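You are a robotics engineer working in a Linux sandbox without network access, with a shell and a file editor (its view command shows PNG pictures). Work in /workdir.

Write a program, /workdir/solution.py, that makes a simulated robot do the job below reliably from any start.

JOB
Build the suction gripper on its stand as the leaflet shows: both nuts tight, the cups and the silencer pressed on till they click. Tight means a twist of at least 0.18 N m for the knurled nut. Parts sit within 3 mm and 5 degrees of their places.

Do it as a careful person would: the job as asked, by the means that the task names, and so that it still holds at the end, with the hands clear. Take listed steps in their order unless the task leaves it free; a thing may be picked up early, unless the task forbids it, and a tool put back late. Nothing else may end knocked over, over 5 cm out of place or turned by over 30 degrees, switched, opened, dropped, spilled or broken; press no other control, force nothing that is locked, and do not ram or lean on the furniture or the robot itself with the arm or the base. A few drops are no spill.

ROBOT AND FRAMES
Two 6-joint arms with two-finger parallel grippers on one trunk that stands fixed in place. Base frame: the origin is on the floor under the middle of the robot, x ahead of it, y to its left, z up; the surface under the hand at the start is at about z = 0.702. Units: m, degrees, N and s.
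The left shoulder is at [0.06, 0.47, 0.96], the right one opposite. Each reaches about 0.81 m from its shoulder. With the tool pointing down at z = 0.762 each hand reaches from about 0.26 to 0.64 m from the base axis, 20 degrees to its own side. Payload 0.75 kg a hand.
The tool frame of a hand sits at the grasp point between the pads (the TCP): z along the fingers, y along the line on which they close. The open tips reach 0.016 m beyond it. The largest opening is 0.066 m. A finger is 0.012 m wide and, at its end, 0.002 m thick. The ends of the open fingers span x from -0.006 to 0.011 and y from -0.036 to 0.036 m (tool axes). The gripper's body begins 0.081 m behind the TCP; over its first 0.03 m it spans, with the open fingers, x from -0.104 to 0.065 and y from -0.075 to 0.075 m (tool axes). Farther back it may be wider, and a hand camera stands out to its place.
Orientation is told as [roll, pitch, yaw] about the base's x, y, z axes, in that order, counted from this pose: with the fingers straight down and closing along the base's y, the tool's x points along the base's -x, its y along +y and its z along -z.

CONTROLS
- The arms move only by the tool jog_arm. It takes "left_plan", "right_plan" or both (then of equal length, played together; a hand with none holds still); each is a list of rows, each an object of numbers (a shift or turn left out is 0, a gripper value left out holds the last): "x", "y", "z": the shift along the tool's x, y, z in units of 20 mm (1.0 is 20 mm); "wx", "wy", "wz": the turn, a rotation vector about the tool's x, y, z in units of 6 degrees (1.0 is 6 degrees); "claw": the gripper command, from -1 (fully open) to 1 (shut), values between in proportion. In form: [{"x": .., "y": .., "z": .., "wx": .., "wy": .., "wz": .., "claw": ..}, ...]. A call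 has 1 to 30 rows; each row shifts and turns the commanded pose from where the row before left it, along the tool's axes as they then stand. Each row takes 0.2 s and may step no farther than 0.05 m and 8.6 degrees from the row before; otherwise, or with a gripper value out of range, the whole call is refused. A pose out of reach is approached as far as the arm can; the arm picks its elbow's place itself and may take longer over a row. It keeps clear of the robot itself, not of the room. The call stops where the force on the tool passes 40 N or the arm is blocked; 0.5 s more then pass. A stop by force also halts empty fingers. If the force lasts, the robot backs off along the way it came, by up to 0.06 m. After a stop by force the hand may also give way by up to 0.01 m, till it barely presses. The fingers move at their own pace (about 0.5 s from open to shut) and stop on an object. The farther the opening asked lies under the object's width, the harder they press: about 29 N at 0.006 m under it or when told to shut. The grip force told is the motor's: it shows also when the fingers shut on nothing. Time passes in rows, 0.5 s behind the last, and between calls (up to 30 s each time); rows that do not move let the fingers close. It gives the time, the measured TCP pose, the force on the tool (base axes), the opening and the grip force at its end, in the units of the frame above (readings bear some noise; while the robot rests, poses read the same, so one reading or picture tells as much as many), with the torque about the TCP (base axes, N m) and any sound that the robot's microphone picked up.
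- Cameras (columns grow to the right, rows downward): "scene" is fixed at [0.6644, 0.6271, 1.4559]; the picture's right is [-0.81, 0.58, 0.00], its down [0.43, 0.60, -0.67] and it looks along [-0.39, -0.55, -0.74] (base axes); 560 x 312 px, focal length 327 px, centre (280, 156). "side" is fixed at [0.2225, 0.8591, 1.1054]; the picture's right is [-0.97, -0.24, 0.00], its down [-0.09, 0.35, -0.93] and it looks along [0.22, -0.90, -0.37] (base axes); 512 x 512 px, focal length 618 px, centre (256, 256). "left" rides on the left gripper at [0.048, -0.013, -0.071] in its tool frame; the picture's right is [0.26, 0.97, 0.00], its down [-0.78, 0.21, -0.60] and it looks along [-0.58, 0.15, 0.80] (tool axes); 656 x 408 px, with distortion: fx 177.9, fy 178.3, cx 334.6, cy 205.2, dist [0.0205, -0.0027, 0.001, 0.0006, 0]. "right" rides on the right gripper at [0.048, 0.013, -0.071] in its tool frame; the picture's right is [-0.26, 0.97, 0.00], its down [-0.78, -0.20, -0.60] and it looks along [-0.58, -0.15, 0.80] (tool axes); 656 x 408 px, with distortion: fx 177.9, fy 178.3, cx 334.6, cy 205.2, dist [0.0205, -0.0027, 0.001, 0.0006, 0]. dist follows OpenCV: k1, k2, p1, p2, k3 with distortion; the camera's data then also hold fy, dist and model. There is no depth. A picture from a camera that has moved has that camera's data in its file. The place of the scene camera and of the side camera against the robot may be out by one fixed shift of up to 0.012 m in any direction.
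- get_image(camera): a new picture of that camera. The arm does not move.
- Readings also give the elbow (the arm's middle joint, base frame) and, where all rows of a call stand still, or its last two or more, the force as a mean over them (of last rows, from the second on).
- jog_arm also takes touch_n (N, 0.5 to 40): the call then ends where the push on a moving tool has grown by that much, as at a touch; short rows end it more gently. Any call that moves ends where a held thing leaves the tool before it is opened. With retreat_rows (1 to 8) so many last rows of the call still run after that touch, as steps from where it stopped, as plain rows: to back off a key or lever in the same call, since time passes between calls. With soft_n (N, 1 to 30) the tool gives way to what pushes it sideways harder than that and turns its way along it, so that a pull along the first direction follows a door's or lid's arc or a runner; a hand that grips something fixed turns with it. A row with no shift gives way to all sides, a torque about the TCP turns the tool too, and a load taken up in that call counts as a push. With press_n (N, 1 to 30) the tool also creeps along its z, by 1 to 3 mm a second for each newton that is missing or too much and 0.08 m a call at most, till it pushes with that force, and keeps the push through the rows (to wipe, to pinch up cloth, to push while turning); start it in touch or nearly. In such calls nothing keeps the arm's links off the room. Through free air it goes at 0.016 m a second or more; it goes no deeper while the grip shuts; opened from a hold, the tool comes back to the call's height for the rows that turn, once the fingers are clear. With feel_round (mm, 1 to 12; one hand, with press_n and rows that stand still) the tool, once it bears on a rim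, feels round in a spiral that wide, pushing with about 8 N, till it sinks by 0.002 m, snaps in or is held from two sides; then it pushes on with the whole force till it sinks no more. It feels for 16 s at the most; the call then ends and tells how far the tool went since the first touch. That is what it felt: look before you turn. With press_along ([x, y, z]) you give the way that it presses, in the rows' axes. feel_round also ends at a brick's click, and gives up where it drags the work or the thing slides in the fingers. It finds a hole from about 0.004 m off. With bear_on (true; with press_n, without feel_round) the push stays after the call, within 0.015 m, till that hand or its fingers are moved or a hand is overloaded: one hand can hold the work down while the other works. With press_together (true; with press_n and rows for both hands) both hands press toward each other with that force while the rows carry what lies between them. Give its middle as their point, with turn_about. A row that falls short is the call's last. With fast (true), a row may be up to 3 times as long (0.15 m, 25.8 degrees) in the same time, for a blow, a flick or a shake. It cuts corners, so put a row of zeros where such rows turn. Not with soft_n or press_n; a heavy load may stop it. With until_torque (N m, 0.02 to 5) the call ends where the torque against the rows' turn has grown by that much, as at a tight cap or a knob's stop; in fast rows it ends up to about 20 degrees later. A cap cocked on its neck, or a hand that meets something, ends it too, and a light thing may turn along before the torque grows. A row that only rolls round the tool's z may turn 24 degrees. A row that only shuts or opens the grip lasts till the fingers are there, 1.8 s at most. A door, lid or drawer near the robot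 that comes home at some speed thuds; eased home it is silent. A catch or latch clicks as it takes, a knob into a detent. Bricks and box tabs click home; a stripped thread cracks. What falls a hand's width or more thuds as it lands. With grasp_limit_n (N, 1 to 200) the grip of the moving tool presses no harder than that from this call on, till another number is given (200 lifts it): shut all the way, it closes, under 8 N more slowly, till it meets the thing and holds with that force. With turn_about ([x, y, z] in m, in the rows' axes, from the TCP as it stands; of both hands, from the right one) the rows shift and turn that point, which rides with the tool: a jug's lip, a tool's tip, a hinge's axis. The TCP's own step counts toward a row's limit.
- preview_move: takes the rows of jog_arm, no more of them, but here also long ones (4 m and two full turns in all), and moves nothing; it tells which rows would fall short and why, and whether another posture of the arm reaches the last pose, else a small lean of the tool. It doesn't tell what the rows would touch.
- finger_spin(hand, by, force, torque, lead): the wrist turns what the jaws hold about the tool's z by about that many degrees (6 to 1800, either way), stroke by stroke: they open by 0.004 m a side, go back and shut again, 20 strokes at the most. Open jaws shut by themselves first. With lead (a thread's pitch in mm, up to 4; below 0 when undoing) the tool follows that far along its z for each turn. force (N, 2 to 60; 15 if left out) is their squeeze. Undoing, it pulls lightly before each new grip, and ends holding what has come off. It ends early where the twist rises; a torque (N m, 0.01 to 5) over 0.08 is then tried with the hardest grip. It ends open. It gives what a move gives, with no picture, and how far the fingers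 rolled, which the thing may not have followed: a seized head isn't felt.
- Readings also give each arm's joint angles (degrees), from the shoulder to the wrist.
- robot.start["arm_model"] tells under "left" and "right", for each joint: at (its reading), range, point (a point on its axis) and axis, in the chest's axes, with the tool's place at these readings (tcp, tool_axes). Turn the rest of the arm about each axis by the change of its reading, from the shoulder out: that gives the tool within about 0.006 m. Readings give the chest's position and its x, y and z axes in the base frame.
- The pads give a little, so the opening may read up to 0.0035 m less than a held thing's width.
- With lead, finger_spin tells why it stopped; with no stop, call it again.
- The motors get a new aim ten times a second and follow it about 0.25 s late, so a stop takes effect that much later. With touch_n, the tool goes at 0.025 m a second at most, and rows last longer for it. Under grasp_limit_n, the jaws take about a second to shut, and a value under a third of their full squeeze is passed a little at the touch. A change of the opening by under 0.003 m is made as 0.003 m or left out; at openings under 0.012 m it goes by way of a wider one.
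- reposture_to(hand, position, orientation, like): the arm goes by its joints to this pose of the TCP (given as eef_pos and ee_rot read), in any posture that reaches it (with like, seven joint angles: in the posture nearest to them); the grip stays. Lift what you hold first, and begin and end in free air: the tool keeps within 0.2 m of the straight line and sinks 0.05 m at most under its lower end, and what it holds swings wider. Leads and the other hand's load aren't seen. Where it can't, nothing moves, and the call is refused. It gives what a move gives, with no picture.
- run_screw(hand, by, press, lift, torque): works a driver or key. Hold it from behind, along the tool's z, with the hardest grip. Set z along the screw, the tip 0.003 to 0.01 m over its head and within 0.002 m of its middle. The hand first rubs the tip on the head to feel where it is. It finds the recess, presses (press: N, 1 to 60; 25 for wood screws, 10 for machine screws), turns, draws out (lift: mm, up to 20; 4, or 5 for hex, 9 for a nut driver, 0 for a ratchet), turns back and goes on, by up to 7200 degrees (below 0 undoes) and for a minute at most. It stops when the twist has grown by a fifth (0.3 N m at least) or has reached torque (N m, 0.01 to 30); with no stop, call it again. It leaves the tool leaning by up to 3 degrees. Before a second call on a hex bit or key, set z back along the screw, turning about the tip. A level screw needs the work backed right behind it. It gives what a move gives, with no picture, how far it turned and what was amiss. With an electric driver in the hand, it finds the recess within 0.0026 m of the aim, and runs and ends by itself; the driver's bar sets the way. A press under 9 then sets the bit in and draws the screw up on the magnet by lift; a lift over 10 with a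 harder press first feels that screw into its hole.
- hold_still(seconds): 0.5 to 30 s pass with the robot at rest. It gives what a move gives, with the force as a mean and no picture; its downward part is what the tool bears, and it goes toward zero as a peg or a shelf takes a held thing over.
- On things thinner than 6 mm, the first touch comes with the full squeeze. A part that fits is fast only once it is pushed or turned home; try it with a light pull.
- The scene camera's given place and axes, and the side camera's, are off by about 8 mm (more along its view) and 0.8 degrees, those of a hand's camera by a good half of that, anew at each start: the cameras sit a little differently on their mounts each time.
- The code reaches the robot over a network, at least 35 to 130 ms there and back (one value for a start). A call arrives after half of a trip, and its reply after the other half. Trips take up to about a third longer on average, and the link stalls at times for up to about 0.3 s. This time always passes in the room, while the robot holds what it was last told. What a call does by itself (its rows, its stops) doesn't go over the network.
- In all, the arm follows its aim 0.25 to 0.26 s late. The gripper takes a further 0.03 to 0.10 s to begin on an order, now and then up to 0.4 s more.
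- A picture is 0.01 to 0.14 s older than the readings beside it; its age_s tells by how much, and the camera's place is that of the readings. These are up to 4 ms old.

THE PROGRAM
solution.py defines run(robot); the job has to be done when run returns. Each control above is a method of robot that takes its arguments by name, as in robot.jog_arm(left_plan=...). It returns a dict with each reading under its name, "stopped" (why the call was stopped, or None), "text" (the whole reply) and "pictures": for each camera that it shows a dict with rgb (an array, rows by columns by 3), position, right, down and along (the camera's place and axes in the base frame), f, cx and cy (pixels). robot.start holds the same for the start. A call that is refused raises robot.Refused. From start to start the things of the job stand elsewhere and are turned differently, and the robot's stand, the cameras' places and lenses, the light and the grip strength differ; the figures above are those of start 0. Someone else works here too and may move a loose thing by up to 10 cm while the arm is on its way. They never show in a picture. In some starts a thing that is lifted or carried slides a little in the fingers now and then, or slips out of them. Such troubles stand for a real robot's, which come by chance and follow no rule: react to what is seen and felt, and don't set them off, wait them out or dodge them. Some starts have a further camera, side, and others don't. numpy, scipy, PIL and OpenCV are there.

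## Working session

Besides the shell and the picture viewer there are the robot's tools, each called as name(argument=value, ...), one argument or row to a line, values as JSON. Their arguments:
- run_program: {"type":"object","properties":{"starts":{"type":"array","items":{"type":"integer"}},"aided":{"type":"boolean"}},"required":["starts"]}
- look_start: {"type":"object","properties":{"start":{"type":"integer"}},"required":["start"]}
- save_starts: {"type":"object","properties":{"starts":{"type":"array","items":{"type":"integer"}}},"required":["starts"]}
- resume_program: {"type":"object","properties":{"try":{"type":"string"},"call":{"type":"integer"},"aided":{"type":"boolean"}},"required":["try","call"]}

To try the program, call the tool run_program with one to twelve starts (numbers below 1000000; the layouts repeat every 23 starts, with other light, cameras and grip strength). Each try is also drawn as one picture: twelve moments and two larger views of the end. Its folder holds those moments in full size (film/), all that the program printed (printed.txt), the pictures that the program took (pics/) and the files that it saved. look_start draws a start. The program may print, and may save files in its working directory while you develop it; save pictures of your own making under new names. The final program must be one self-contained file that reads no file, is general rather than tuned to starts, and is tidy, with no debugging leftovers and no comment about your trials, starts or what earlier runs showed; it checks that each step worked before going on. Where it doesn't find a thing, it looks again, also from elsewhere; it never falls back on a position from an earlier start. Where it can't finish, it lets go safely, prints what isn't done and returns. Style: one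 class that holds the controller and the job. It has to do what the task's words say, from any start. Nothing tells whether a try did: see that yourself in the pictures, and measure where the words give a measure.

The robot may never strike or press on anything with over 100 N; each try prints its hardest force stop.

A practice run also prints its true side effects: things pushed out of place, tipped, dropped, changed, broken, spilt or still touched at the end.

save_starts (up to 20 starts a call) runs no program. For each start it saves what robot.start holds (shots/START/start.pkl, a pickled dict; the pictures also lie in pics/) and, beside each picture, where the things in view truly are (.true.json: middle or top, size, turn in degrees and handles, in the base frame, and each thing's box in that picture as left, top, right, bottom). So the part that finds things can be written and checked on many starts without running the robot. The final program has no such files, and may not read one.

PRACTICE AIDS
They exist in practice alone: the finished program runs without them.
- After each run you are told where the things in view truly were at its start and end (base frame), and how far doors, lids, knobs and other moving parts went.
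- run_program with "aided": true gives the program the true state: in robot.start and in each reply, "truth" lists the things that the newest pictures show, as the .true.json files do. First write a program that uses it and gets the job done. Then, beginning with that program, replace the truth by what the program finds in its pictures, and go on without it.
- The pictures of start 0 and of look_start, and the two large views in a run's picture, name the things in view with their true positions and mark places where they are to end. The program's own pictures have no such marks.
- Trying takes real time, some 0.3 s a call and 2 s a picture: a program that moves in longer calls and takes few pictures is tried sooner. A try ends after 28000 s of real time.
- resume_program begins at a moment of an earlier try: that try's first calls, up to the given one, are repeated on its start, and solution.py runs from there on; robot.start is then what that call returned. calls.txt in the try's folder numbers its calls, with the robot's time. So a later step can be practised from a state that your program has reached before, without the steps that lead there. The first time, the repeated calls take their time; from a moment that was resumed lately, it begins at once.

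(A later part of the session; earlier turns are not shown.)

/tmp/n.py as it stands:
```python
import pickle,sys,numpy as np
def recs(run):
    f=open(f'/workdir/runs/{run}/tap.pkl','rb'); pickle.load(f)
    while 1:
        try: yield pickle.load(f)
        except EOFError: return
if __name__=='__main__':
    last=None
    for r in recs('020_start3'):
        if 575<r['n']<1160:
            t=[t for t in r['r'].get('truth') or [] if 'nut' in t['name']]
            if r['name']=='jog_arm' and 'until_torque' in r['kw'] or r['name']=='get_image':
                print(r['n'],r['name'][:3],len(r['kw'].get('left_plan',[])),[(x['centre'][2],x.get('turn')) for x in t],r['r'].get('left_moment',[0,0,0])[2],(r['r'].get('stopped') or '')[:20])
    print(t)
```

```bash
cd /workdir; cat > /tmp/n2.py <<'E'
import sys; sys.path.insert(0,'/tmp')
from n import *
out=[]
for r in recs('020_start3'):
    if 575<r['n']<1160 and r['name']=='get_image':
        t=[t for t in r['r'].get('truth') or [] if 'nut' in t['name']]
        out.append((r['n'],t[0]['yaw'],t[0]['foot_top_z'][0]))
print(out)
out=[]
for r in recs('020_start3'):
    if 660<r['n']<800 and r['name']=='jog_arm' and 'until_torque' in r['kw']:
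        t=[t for t in r['r'].get('truth') or [] if 'nut' in t['name']]
        out.append((r['n'],t[0]['yaw']))
print(out)
for r in recs('020_start3'):
    if 1352<r['n']<1378:
        rr=r['r']; t=[t for t in rr.get('truth') or [] if 'green' in t['name']]
        print(r['n'],r['name'][:3],len(r['kw'].get('left_plan',[])),rr.get('left_eef_pos'),rr.get('left_wrist_force'),rr.get('stopped'),[l for l in rr['text'].split('\n') if l.startswith('heard')],[(x['centre'],x['tilt']) for x in t if x['centre'][2]>0.75])
E
python3 /tmp/n2.py | cut -c1-900
```

```text
[(576, -104.0, 0.805), (579, -104.0, 0.793), (583, -104.0, 0.782), (588, -147.0, 0.782), (591, -147.0, 0.782), (608, -178.0, 0.781), (622, 153.0, 0.78), (635, 123.0, 0.779), (651, 93.0, 0.777), (665, 63.0, 0.776), (741, -134.0, 0.776), (854, -137.0, 0.776), (936, -139.0, 0.776), (1016, -141.0, 0.776), (1117, -141.0, 0.776), (1158, -142.0, 0.776)]
[(662, 63.0), (669, -119.0), (675, -123.0), (679, -127.0), (685, -132.0), (693, -133.0), (701, -133.0), (709, -134.0), (714, -134.0), (722, -134.0), (730, -134.0), (738, -134.0), (747, -134.0), (753, -135.0), (759, -135.0), (765, -135.0), (770, -135.0), (778, -135.0), (784, -135.0), (790, -135.0), (794, -136.0), (798, -135.0)]
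1353 jog 1 [0.5209, 0.0724, 0.8321] [0.7, -1.0, 1.6] None [] [([0.522, 0.07, 0.822], 1)]
1354 get 0 None None None [] [([0.522, 0.07, 0.821], 1)]
1355 jog 1 [0.5207, 0.0724, 0.8292] [-1.1, -0.4, 3.1] None [] [([0.522, 0.07, 0.819], 0)]
1356 get 0 None None None [] [([0.522, 0.07, 0.818], 0)]
1357 jog 2 [0.5217, 0.0715, 0.8281] [-5.7, 2.9, 2.2] None [] [([0.522, 0.07, 0.818], 1)]
1358 jog 1 [0.5222, 0.0713, 0.8279] [-4.3, 4.8, 4.8] None [] [([0.523, 0.069, 0.818], 1)]
1359 jog 1 [0.5224, 0.0709, 0.8278] [-7.7, 6.5, 8.9] None [] [([0.523, 0.069, 0.817], 1)]
1360 jog 1 [0.5229, 0.0704, 0.8276] [-9.6, 7.4, 9.4] None [] [([0.524, 0.069, 0.817], 2)]
1361 get 0 None None None [] [([0.524, 0.069, 0.817], 3)]
1362 jog 7 [0.5223, 0.0708, 0.8271] [3.7, -2.7, 11.3] None [] [([0.523, 0.069, 0.817], 4)]
1363 get 0 None None None [] [([0.523, 0.069, 0.816], 3)]
1364 jog 11 [0.5214, 0.0721, 0.8258] [1.3, -2.0, 14.7] None [] [([0.522, 0.07, 0.816], 0)]
1365 get 0 None None None [] [([0.522, 0.07, 0.816], 0)]
1366 jog 5 [0.5214, 0.0721, 0.8255] [3.5, -2.9, 20.6] None [] [([0.522, 0.07, 0.816], 0)]
1367 get 0 None None None [] [([0.522, 0.07, 0.816], 0)]
1368 jog 10 [0.5211, 0.0719, 0.8248] [1.6, -1.8, 19.8] None [] [([0.522, 0.07, 0.816], 0)]
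1369 get 0 None None None [] [([0.522, 0.07, 0.816], 0)]
1370 jog 6 [0.5207, 0.0719, 0.8243] [4.8, -2.9, 26.4] None [] [([0.522, 0.07, 0.816], 0)]
1371 get 0 None None None [] [([0.522, 0.07, 0.816], 1)]
1372 jog 10 [0.5194, 0.0745, 0.8145] [4.3, -3.9, 22.9] None [] [([0.52, 0.071, 0.816], 1)]
1373 jog 8 [0.5194, 0.0747, 0.8147] [0.9, -1.7, -3.5] None [] [([0.52, 0.071, 0.816], 1)]
1374 jog 6 [0.5175, 0.0756, 0.8161] [13.1, -11.3, -16.4] None [] [([0.519, 0.071, 0.818], 2)]
1375 jog 3 [0.5161, 0.076, 0.8173] [15.6, -16.3, -18.9] None [] [([0.518, 0.072, 0.818], 3)]
1376 jog 2 [0.522, 0.0703, 0.8593] [-4.4, 3.6, 1.1] None ['heard: pop'] [([0.522, 0.066, 0.86], 7)]
1377 get 0 None None None [] [([0.522, 0.066, 0.86], 7)]
```

```bash
cd /workdir; cat > /tmp/n2.py <<'E'
import sys; sys.path.insert(0,'/tmp')
from n import *
R=[r for r in recs('020_start3')]
def show(a,b):
    for r in R:
        if a<=r['n']<=b and r['name']=='jog_arm':
            rr=r['r']; t=[t for t in rr.get('truth') or [] if 'nut' in t['name']]; p=r['kw']['left_plan']
            print(r['n'],rr['time_s'],len(p),'wz %.1f'%(6*sum(x['wz'] for x in p)),'claw %.2f'%p[-1]['claw'],'U' if 'until_torque' in r['kw'] else ' ',rr['left_joint angles'][3:],rr['left_moment'],rr['left_wrist_force'],rr['left_grip_width'],rr['left_grip_force'],t[0]['yaw'])
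show(666,712); print(); show(791,806); print(); show(1120,1140)
E
python3 /tmp/n2.py | cut -c1-200; cat src/e_arm.py | head -30
```

```text
666 1117.2 1 wz 0.2 claw -0.21   [51.4, -0.1, 73.4, 156.5] [0.01, -0.03, -0.06] [-0.4, -0.1, -1.8] 0.04 0.0 63.0
667 1118.1 1 wz -0.1 claw -0.21   [51.4, 0.2, 73.3, 156.5] [0.04, -0.01, -0.03] [6.7, -6.1, -1.3] 0.04 0.0 63.0
668 1119.1 1 wz 0.0 claw 1.00   [51.5, 0.1, 73.3, 156.6] [-0.06, 0.02, -0.03] [7.2, -5.3, 0.3] 0.0245 30.9 63.0
669 1127.2 27 wz 195.0 claw 1.00 U [47.8, 0.0, 75.3, -36.7] [-0.14, -0.03, 0.24] [1.9, -0.9, 0.5] 0.0239 30.9 -119.0
670 1128.2 1 wz 0.0 claw -0.21   [47.8, 0.1, 75.4, -37.8] [0.08, -0.04, 0.03] [1.8, -1.2, 0.0] 0.04 0.1 -119.0
671 1132.0 16 wz -110.1 claw -0.21   [48.8, 0.1, 74.9, 70.4] [0.01, 0.0, -0.07] [7.0, -5.6, -2.3] 0.04 0.2 -119.0
672 1132.9 1 wz 0.0 claw -0.21   [48.9, 0.0, 74.9, 70.8] [-0.04, 0.05, -0.01] [5.0, -5.4, -1.4] 0.04 0.1 -119.0
673 1133.7 1 wz -0.1 claw -0.21   [49.0, 0.0, 74.7, 70.8] [0.01, 0.06, -0.09] [6.8, -6.6, -2.3] 0.04 0.0 -119.0
674 1134.8 1 wz 0.0 claw 1.00   [49.3, 0.0, 74.3, 71.0] [0.1, 0.14, -0.04] [8.5, -7.1, 0.2] 0.0245 30.8 -118.0
675 1136.6 4 wz 23.9 claw 1.00 U [48.8, 0.5, 74.5, 48.0] [0.0, -0.05, 0.26] [-5.1, 4.2, -0.5] 0.0239 30.9 -123.0
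676 1137.7 1 wz 0.0 claw -0.21   [48.8, 0.2, 74.6, 47.6] [-0.02, 0.01, 0.06] [-4.6, 2.6, -0.3] 0.04 0.1 -123.0
677 1139.1 4 wz -23.9 claw -0.21   [49.1, 0.1, 74.3, 70.8] [-0.01, 0.05, -0.03] [7.6, -5.5, -1.7] 0.04 0.0 -123.0
678 1140.1 1 wz 0.0 claw 1.00   [49.2, 0.1, 74.3, 71.2] [-0.08, -0.07, -0.06] [4.4, -3.6, 0.3] 0.0242 31.1 -123.0
679 1142.0 4 wz 24.0 claw 1.00 U [48.0, 0.1, 75.1, 48.2] [-0.03, -0.02, 0.12] [-4.4, 3.2, 0.3] 0.0242 30.8 -127.0
680 1142.8 1 wz 0.0 claw -0.21   [48.0, 0.3, 75.0, 47.4] [0.01, 0.03, 0.03] [-0.5, 0.3, 0.3] 0.04 0.1 -127.0
681 1146.7 16 wz -109.3 claw -0.21   [51.3, 0.2, 73.5, 156.4] [0.03, 0.03, -0.05] [5.8, -3.3, -1.3] 0.04 0.1 -127.0
682 1147.5 1 wz 0.2 claw -0.21   [51.3, 0.2, 73.3, 156.6] [0.03, 0.01, -0.05] [5.8, -5.3, -1.2] 0.04 0.0 -127.0
683 1148.3 1 wz -0.0 claw -0.21   [51.8, 0.1, 73.2, 156.7] [0.02, 0.04, -0.03] [7.7, -5.2, -1.8] 0.04 0.1 -127.0
684 1149.4 1 wz 0.0 claw 1.00   [51.9, -0.1, 73.2, 156.9] [-0.1, -0.03, -0.02] [3.9, -1.9, -0.1] 0.0242 31.1 -127.0
685 1151.5 27 wz 194.9 claw 1.00 U [51.1, 0.1, 73.5, 129.1] [0.0, -0.03, -0.27] [-2.7, 2.1, 1.2] 0.0239 31.1 -132.0
686 1152.6 1 wz 0.0 claw -0.21   [51.1, 0.2, 73.6, 129.5] [0.01, -0.05, -0.05] [-2.6, 1.6, 0.5] 0.0397 0.2 -132.0
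687 1154.9 8 wz 58.5 claw -0.21   [50.7, 0.9, 73.2, 72.2] [-0.02, -0.03, 0.06] [-7.1, 5.3, 1.0] 0.0397 0.1 -132.0
688 1155.8 1 wz 0.0 claw -0.21   [50.5, 0.9, 73.3, 71.9] [0.03, 0.0, 0.02] [-3.4, 3.7, 1.0] 0.0397 0.0 -132.0
689 1156.6 1 wz 0.5 claw -0.21   [49.7, 0.7, 73.3, 71.6] [0.03, 0.09, 0.06] [-6.0, 5.2, 1.0] 0.0397 0.0 -132.0
690 1157.4 1 wz 0.4 claw -0.21   [48.9, 0.4, 73.6, 71.4] [-0.04, -0.01, 0.09] [-6.6, 5.6, 1.7] 0.0397 0.1 -132.0
691 1158.3 1 wz 0.2 claw -0.21   [48.7, 0.3, 74.2, 71.0] [-0.07, -0.02, 0.02] [-6.0, 4.7, 1.1] 0.0397 0.1 -132.0
692 1159.3 1 wz 0.0 claw 1.00   [48.6, 0.3, 74.5, 70.9] [0.01, -0.1, 0.01] [-5.3, 5.0, 2.4] 0.0239 31.2 -132.0
693 1161.5 4 wz 24.0 claw 1.00 U [48.2, 0.5, 74.8, 47.3] [0.01, -0.07, 0.14] [-7.0, 5.8, 2.9] 0.0245 30.9 -133.0
694 1162.6 1 wz 0.0 claw -0.21   [48.1, 0.5, 74.8, 46.8] [0.02, -0.03, 0.06] [-5.8, 4.7, 0.6] 0.0403 0.0 -133.0
695 1166.2 15 wz -109.5 claw -0.21   [51.4, 0.3, 73.6, 156.2] [-0.01, -0.06, -0.04] [2.5, -1.3, -2.1] 0.0403 0.0 -133.0
696 1167.1 1 wz 0.0 claw -0.21   [51.3, 0.3, 73.6, 156.4] [0.03, 0.04, -0.07] [3.0, -1.1, -1.2] 0.0403 0.1 -133.0
697 1167.9 1 wz -0.1 claw -0.21   [51.3, 0.3, 73.7, 156.5] [-0.05, -0.01, -0.06] [0.7, -0.8, -2.6] 0.0403 0.1 -133.0
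698 1168.8 1 wz -0.2 claw -0.21   [51.6, 0.3, 73.1, 156.5] [0.03, -0.04, 0.02] [4.8, -4.2, -1.0] 0.0403 0.1 -133.0
699 1169.6 1 wz -0.3 claw -0.21   [51.6, 0.0, 73.2, 156.8] [0.0, -0.04, -0.07] [1.7, -0.6, -1.2] 0.0403 0.0 -133.0
700 1170.6 1 wz 0.0 claw 1.00   [51.6, 0.0, 73.1, 156.8] [0.1, -0.03, -0.06] [2.4, -2.8, 0.9] 0.0239 31.1 -133.0
701 1171.7 27 wz 195.3 claw 1.00 U [51.5, 0.2, 73.4, 153.8] [-0.01, 0.04, -0.04] [-2.3, 1.5, -0.6] 0.0242 30.7 -133.0
702 1172.8 1 wz 0.0 claw -0.21   [51.5, 0.0, 73.4, 154.6] [-0.02, -0.05, -0.04] [-1.0, 1.9, -0.2] 0.04 0.2 -133.0
703 1175.8 12 wz 83.6 claw -0.21   [49.1, 0.1, 74.4, 71.1] [0.04, 0.0, 0.04] [-4.2, 3.1, 1.1] 0.04 0.0 -133.0
704 1176.6 1 wz -0.4 claw -0.21   [49.2, 0.1, 73.9, 70.8] [0.02, 0.03, -0.02] [2.3, -2.8, 1.3] 0.04 0.1 -133.0
705 1177.5 1 wz 0.5 claw -0.21   [49.2, -0.1, 74.2, 70.9] [-0.03, -0.02, -0.04] [-4.4, 2.8, 0.0] 0.04 0.1 -133.0
706 1178.3 1 wz -0.0 claw -0.21   [48.9, 0.1, 74.8, 71.0] [0.01, -0.01, -0.01] [-7.0, 5.1, 1.9] 0.04 0.1 -133.0
707 1179.4 2 wz -0.3 claw -0.21   [48.6, 0.3, 74.7, 71.0] [0.05, -0.01, 0.06] [2.4, -2.6, -2.0] 0.04 0.0 -133.0
708 1180.4 1 wz 0.0 claw 1.00   [48.6, 0.3, 74.5, 70.9] [0.19, 0.07, 0.04] [4.9, -4.1, 0.4] 0.0239 31.1 -133.0
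709 1182.6 4 wz 23.9 claw 1.00 U [48.1, 0.5, 75.7, 47.5] [0.06, -0.05, 0.18] [-6.0, 2.9, 4.6] 0.0236 31.1 -134.0
710 1183.7 1 wz 0.0 claw -0.21   [47.9, 0.4, 75.4, 47.4] [0.03, 0.07, 0.05] [-6.0, 5.2, 1.1] 0.0397 0.0 -134.0
711 1187.3 15 wz -109.3 claw -0.21   [51.6, 0.2, 73.6, 156.0] [0.02, 0.03, -0.04] [5.0, -1.6, -2.3] 0.0397 0.1 -134.0
712 1188.2 1 wz 0.3 claw -0.21   [51.4, 0.2, 73.4, 156.5] [0.04, 0.01, 0.05] [2.6, -1.7, -1.8] 0.0397 0.0 -134.0

791 1293.0 1 wz 0.0 claw -0.21   [47.9, 0.3, 75.1, 47.1] [-0.02, -0.04, 0.05] [-3.8, 2.3, 0.1] 0.0403 0.0 -135.0
792 1294.5 4 wz -23.4 claw -0.21   [49.5, 0.3, 74.2, 70.6] [0.08, 0.0, -0.06] [7.5, -5.3, -2.5] 0.0403 0.0 -135.0
793 1295.5 1 wz 0.0 claw 1.00   [49.5, 0.2, 74.2, 70.7] [-0.1, -0.09, -0.04] [1.2, -1.7, -0.9] 0.0239 31.0 -134.0
794 1297.4 4 wz 23.4 claw 1.00 U [48.3, 0.5, 75.4, 47.7] [0.03, -0.03, 0.16] [-4.8, 1.6, 3.0] 0.0239 31.1 -136.0
795 1298.2 1 wz 0.0 claw -0.21   [48.2, 0.3, 75.2, 47.3] [-0.04, -0.03, 0.11] [-6.3, 4.2, 0.3] 0.04 0.0 -136.0
796 1299.7 4 wz -23.4 claw -0.21   [49.1, 0.1, 74.6, 70.6] [-0.05, 0.0, -0.05] [2.6, -2.5, -2.5] 0.04 0.0 -136.0
797 1300.7 1 wz 0.0 claw 1.00   [49.0, 0.1, 74.7, 70.7] [0.01, 0.0, -0.03] [3.9, -3.6, 0.3] 0.0239 31.4 -134.0
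798 1302.7 4 wz 23.4 claw 1.00 U [48.1, 0.4, 74.9, 47.7] [0.1, 0.09, 0.17] [-2.6, 1.5, 0.1] 0.0245 30.7 -135.0
799 1303.8 1 wz 0.0 claw -0.21   [48.1, 0.1, 74.7, 47.4] [-0.02, 0.01, 0.06] [-0.4, 0.5, 0.9] 0.0403 0.0 -135.0
800 1305.2 4 wz -23.4 claw -0.21   [49.3, 0.1, 74.2, 70.4] [-0.03, 0.03, -0.03] [7.5, -6.3, -1.6] 0.0403 0.0 -135.0
801 1306.2 1 wz 0.0 claw 1.00   [49.3, 0.2, 74.3, 70.7] [-0.03, -0.08, -0.09] [1.1, -0.6, -1.4] 0.0239 31.2 -134.0
802 1308.1 4 wz 23.4 claw 1.00 U [48.2, 0.2, 74.7, 47.9] [0.02, 0.09, 0.23] [-1.6, -1.2, 0.0] 0.0245 31.0 -136.0
803 1309.1 1 wz 0.0 claw -0.21   [48.2, 0.2, 74.7, 47.4] [0.03, -0.05, 0.08] [-2.0, 2.2, 0.7] 0.0406 0.1 -136.0
804 1310.6 4 wz -23.6 claw -0.21   [49.4, 0.2, 74.2, 70.6] [0.01, 0.08, -0.06] [7.1, -5.4, -1.7] 0.0406 0.1 -136.0
805 1311.6 1 wz 0.0 claw 1.00   [49.5, 0.1, 74.1, 70.7] [-0.12, -0.09, -0.05] [3.8, -2.9, -0.9] 0.0239 31.1 -135.0
806 1313.5 4 wz 23.6 claw 1.00 U [48.2, 0.4, 74.9, 47.5] [0.09, 0.03, 0.15] [-3.5, 1.6, 0.0] 0.0245 30.9 -135.0

1120 1684.3 1 wz 0.0 claw -0.21   [47.4, 0.0, 75.0, 47.2] [0.02, 0.06, 0.09] [-0.5, 0.0, -0.1] 0.0403 0.0 -141.0
1121 1685.7 4 wz -23.5 claw -0.21   [48.5, 0.2, 75.1, 70.3] [-0.02, 0.03, 0.01] [6.8, -5.9, -1.5] 0.0403 0.0 -141.0
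1122 1686.8 1 wz 0.0 claw 1.00   [49.2, 0.2, 74.2, 70.6] [0.14, 0.18, 0.02] [8.4, -6.6, 0.1] 0.0245 31.2 -141.0
1123 1688.4 4 wz 23.4 claw 1.00 U [47.8, 0.3, 75.2, 47.8] [-0.12, -0.05, 0.22] [-6.0, 4.8, 0.1] 0.0245 31.0 -141.0
1124 1689.5 1 wz 0.0 claw -0.21   [47.4, 0.0, 75.4, 47.5] [-0.01, 0.04, 0.06] [-3.4, 3.5, 1.7] 0.0406 0.0 -141.0
1125 1690.9 4 wz -24.0 claw -0.21   [49.0, 0.2, 74.4, 70.6] [0.02, 0.02, -0.07] [8.0, -5.7, -1.5] 0.0406 0.0 -141.0
1126 1691.9 1 wz 0.0 claw 1.00   [49.1, 0.1, 74.4, 70.7] [-0.1, -0.06, -0.06] [5.3, -4.2, -0.3] 0.0245 31.0 -141.0
1127 1693.4 4 wz 24.0 claw 1.00 U [48.0, 0.3, 74.9, 48.3] [-0.07, -0.04, 0.27] [-5.5, 3.4, -0.2] 0.0245 30.9 -141.0
1128 1694.4 1 wz 0.0 claw -0.21   [48.0, 0.3, 75.0, 47.4] [0.0, -0.01, 0.04] [-5.3, 4.4, 0.2] 0.0403 0.0 -141.0
1129 1695.8 4 wz -23.7 claw -0.21   [49.2, 0.3, 74.4, 70.2] [0.01, -0.02, -0.03] [6.6, -4.8, -1.4] 0.0403 0.1 -141.0
1130 1696.9 1 wz 0.0 claw 1.00   [49.1, 0.2, 74.4, 70.6] [-0.07, -0.02, -0.06] [5.7, -4.2, -0.2] 0.0245 30.8 -140.0
1131 1698.3 4 wz 23.6 claw 1.00 U [48.7, 0.5, 74.4, 48.2] [0.06, 0.05, 0.23] [-5.3, 2.6, 0.3] 0.0245 31.5 -141.0
1132 1699.4 1 wz 0.0 claw -0.21   [48.1, 0.0, 75.1, 47.4] [0.02, -0.06, 0.03] [-6.5, 6.5, 0.2] 0.0403 0.1 -141.0
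1133 1700.8 4 wz -23.4 claw -0.21   [48.8, 0.0, 74.9, 70.8] [-0.09, -0.02, -0.06] [4.0, -2.1, -2.4] 0.0403 0.0 -141.0
1134 1701.8 1 wz 0.0 claw 1.00   [48.8, 0.0, 74.7, 70.9] [0.02, 0.03, 0.01] [6.7, -5.0, 0.7] 0.0245 31.0 -141.0
1135 1703.3 4 wz 23.4 claw 1.00 U [48.2, 0.3, 74.8, 48.4] [0.04, 0.02, 0.3] [-4.9, 1.9, 0.3] 0.0245 31.2 -142.0
1136 1704.3 1 wz 0.0 claw -0.21   [48.2, 0.3, 74.9, 47.3] [0.01, -0.05, 0.06] [-4.9, 4.1, 0.8] 0.0403 0.1 -142.0
1137 1705.8 4 wz -23.5 claw -0.21   [48.8, 0.2, 74.5, 70.7] [-0.02, 0.08, -0.05] [8.0, -6.0, -1.6] 0.0403 0.0 -142.0
1138 1706.8 1 wz 0.0 claw 1.00   [48.8, 0.1, 74.6, 70.9] [-0.15, -0.06, 0.02] [1.2, -1.6, -1.6] 0.0245 31.0 -141.0
1139 1708.2 4 wz 23.9 claw 1.00 U [47.8, 0.2, 75.1, 48.2] [-0.05, -0.01, 0.32] [-5.6, 3.3, -0.1] 0.0245 31.1 -142.0
1140 1709.3 1 wz 0.0 claw -0.21   [47.2, 0.2, 75.6, 47.4] [0.04, -0.01, 0.07] [-3.0, 3.1, 1.0] 0.0403 0.1 -142.0


# ---------------------------------------------------------------- the arm

UPPER_ARM, FOREARM, HAND = np.array([0.05955, 0.0, 0.3]), 0.3, 0.1997
STRAIGHT = np.arctan2(UPPER_ARM[0], UPPER_ARM[2])
FLANGE = spin(1, np.pi / 2)
DOWNWARD = np.diag([-1.0, 1.0, -1.0])
LOWEST, HIGHEST = np.radians([[-150, -60, 20, -120, 12, -171], [150, 69, 160, 120, 122, 171]])
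DEAD_BAND = np.radians([0.3, 0.7, 0.38, 0, 0, 0])
STIFFNESS = np.array([90.0, 265.0, 227.0, 30.0, 65.0, 10.0])
PLAY = np.diag(np.radians([0.05, 0.08, 0.1, 0.12, 0.12, 0.12]) ** 2)
WIDEST = 0.066


def linkage(shoulder, q):
    """For joint angles: the tool's pose, the joints' axes and a point on each."""
    turret = spin(2, q[..., 0])
    upper = turret @ spin(1, q[..., 1])
    fore = upper @ spin(1, q[..., 2] - np.pi / 2)
    rolled = fore @ spin(0, q[..., 3])
    bent = rolled @ spin(1, q[..., 4])
    elbow = shoulder + upper @ UPPER_ARM
    wrist = elbow + fore[..., 0] * FOREARM
    T = frame(bent @ spin(0, q[..., 5]) @ FLANGE, wrist + bent[..., 0] * HAND)
    axes = [turret[..., 2], turret[..., 1], upper[..., 1], fore[..., 0], rolled[..., 1], bent[..., 0]]
    return Record(T=T, axes=axes, points=[shoulder, shoulder, elbow, wrist, wrist, wrist])


def jacobian(shoulder, q, centre):
```

```bash
cd /workdir; cat > /tmp/n2.py <<'E'
import sys; sys.path.insert(0,'/tmp')
from n import *
R=[r for r in recs('020_start3')]
prev=None; o=[]
for r in R:
    rr=r['r']
    if 'time_s' in rr:
        if 'until_torque' in r['kw'] and len(r['kw']['left_plan'])==4: o.append('%.1f:%.2f'%(rr['time_s']-prev,rr['left_moment'][2]))
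        prev=rr['time_s']
    for l in rr['text'].split('\n'):
        if 'heard' in l or 'sound' in l: print(r['n'],r['name'],l)
print(' '.join(o))
for r in R:
    if r['n'] in (1363,1364): print(r['r']['text'][:900]); print(r['r'].keys())
for r in R:
    if 1196<r['n']<1215:
        rr=r['r']; t=[t for t in rr.get('truth') or [] if 'red' in t['name']]
        print(r['n'],r['name'][:3],len(r['kw'].get('right_plan',[])),rr.get('right_eef_pos'),rr.get('right_wrist_force'),[l for l in rr['text'].split('\n') if l.startswith('heard')],[(x['centre'],x['tilt'],x['foot_top_z']) for x in t if x['centre'][2]>0.75])
for r in R:
    if 1358<r['n']<1374:
        rr=r['r']; t=[t for t in rr.get('truth') or [] if 'green' in t['name']]
        print(r['n'],[(x['foot_top_z']) for x in t if x['centre'][2]>0.75],end=' ')
E
python3 /tmp/n2.py | cut -c1-1400; grep -h "heard" runs/019_start3/log.txt | cut -c1-200
```

```text
1212 jog_arm heard: snap
1289 jog_arm heard: snap
1376 jog_arm heard: pop
1.8:0.26 1.9:0.12 2.2:0.14 2.2:0.18 2.2:0.19 2.0:0.23 2.2:0.16 1.8:0.24 1.8:0.19 1.9:0.15 1.8:0.22 1.9:0.16 2.0:0.17 1.9:0.23 1.9:0.15 1.8:0.21 1.9:0.18 2.0:0.24 1.8:0.22 1.9:0.23 1.9:0.22 1.8:0.20 1.8:0.19 1.9:0.22 1.8:0.23 1.8:0.24 1.9:0.19 1.8:0.24 1.8:0.26 2.0:0.24 1.8:0.24 1.9:0.28 1.8:0.24 2.0:0.27 1.8:0.22 1.7:0.23 1.8:0.24 1.5:0.23 1.9:0.28 1.8:0.25 1.8:0.31 1.9:0.29 1.9:0.29 1.4:0.26 1.5:0.26 1.9:0.29 1.4:0.27 1.9:0.28 1.4:0.26 1.4:0.28 1.5:0.32 1.5:0.27 1.4:0.25 1.5:0.25 1.8:0.33 1.8:0.24 1.5:0.29 1.4:0.31 1.5:0.26 1.4:0.31 1.5:0.24 1.4:0.30 1.7:0.28 1.4:0.33 1.4:0.28 1.4:0.36 1.5:0.30 1.4:0.29 1.6:0.22 1.5:0.27 1.4:0.23 1.5:0.30 1.4:0.32 1.4:0.31 1.5:0.35
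taken
dict_keys(['stopped', 'text', 'taken', 'truth', 'pictures'])
time_s: 2023.8
left_eef_pos: [0.5214, 0.0721, 0.8258]
left_ee_rot: [3.3, -46.9, -80.1]
left_wrist_force: [1.3, -2.0, 14.7]
left_moment: [-0.2, -0.02, -0.04]
left_grip_width: 0.0208
left_grip_force: 29.1
left_joint angles: [31.1, 43.9, 0.0, 81.2, 63.3, 34.9, -95.3]
left_elbow: [0.275, 0.34, 1.1351]
right_eef_pos: [0.2752, -0.4372, 0.9848]
right_ee_rot: [5.9, -1.2, -3.4]
right_wrist_force: [1.2, 0.2, -1.1]
right_moment: [0.01, 0.01, -0.02]
right_grip_width: 0.0319
right_grip_force: 0.1
right_joint angles: [3.4, -26.5, 0.0, 130.4, 5.9, 74.4, 5.2]
right_elbow: [-0.021, -0.4751, 1.255]
left joints allow a turn about the tool's z of: [80.0, -270.0]
chest position: [-0.0004, -0.0001, 0.96]
chest axes: [[1.0, 0.0, 0.0002], [0.0, 1.0, 0.0001], [-0.0002, -0.0001, 1.0]]
stops so far: 1, the hardest at 45 N
dict_keys(['stopped', 'text', 'time_s', 'left_eef_pos', 'left_ee_rot', 'left_wrist_force', 'left_moment', 'left_grip_width', 'left_grip_force', 'left_joint angles', 'left_elbow', 'right_eef_pos', 'right_ee_rot', 'right_wrist_force', 'right_moment', 'right_grip_width', 'right_grip_force', 'right_joint angles', 'right_elbow', "left joints allow a turn about the tool's z of", 'chest position', 'chest axes', 'stops so far', 'truth', 'pictures'])
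1197 jog 1 [0.5257, 0.0112, 0.8479] [-6.1, -4.5, 0.0] [] [([0.523, 0.017, 0.833], 2, [0.817, 0.85])]
1198 get 0 None None [] [([0.523, 0.017, 0.833], 2, [0.817, 0.85])]
1199 jog 2 [0.5241, 0.0109, 0.841] [-5.8, -5.1, 1.1] [] [([0.521, 0.017, 0.826], 1, [0.81, 0.843])]
1200 jog 20 [0.5269, 0.0157, 0.8402] [-0.6, -0.6, 2.3] [] [([0.524, 0.022, 0.825], 1, [0.808, 0.842])]
1201 jog 3 [0.5274, 0.016, 0.8399] [-3.3, -2.9, 4.2] [] [([0.524, 0.022, 0.825], 3, [0.808, 0.842])]
1202 get 0 None None [] [([0.524, 0.022, 0.825], 3, [0.808, 0.842])]
1203 jog 1 [0.5263, 0.0145, 0.8345] [-3.5, -3.8, 2.3] [] [([0.523, 0.02, 0.82], 4, [0.802, 0.837])]
1204 get 0 None None [] [([0.523, 0.02, 0.819], 4, [0.802, 0.837])]
1205 jog 4 [0.5263, 0.0114, 0.8327] [8.4, 8.2, -1.3] [] [([0.522, 0.019, 0.818], 2, [0.801, 0.835])]
1206 jog 1 [0.5264, 0.0116, 0.8327] [5.8, 6.5, -0.6] [] [([0.522, 0.019, 0.818], 2, [0.801, 0.835])]
1207 jog 1 [0.5265, 0.0117, 0.8326] [4.1, 4.2, 0.3] [] [([0.522, 0.02, 0.818], 2, [0.801, 0.835])]
1208 jog 1 [0.5269, 0.0122, 0.8326] [1.8, 2.5, 3.1] [] [([0.522, 0.02, 0.818], 3, [0.801, 0.835])]
1209 get 0 None None [] [([0.522, 0.02, 0.818], 3, [0.801, 0.835])]
1210 jog 11 [0.5263, 0.0111, 0.8316] [2.1, 3.3, 13.3] [] [([0.521, 0.019, 0.817], 2, [0.8, 0.834])]
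1211 get 0 None None [] [([0.521, 0.019, 0.817], 2, [0.8, 0.834])]
1212 jog 11 [0.5258, 0.011, 0.8305] [5.6, 6.1, 15.0] ['heard: snap'] [([0.521, 0.019, 0.816], 2, [0.8, 0.833])]
1213 get 0 None None [] [([0.521, 0.019, 0.816], 2, [0.8, 0.833])]
1214 jog 7 [0.5257, 0.0109, 0.8309] [-1.2, -0.3, -1.4] [] [([0.521, 0.019, 0.816], 2, [0.8, 0.833])]
1359 [[0.801, 0.834]] 1360 [[0.801, 0.834]] 1361 [[0.801, 0.834]] 1362 [[0.8, 0.834]] 1363 [[0.799, 0.833]] 1364 [[0.8, 0.833]] 1365 [[0.8, 0.833]] 1366 [[0.8, 0.833]] 1367 [[0.8, 0.833]] 1368 [[0.8, 0.833]] 1369 [[0.8, 0.833]] 1370 [[0.8, 0.833]] 1371 [[0.8, 0.833]] 1372 [[0.8, 0.833]] 1373 [[0.8, 0.833]] 
   press 12 [-0.99 -1.6  -0.03 -0.45  0.36  0.03] [-0.8, 0.5, 13.7] w 26.7 ['heard: snap']
   press 30 [-2.41 -2.   -1.08 -0.6   0.52  0.12] [7.9, 7.8, 29.0] w 27.0 ['heard: snap']
   press 18 [-0.74  1.47 -0.52 -0.52  0.44  0.67] [7.8, -7.8, 18.6] w 21.1 ['heard: snap']
```

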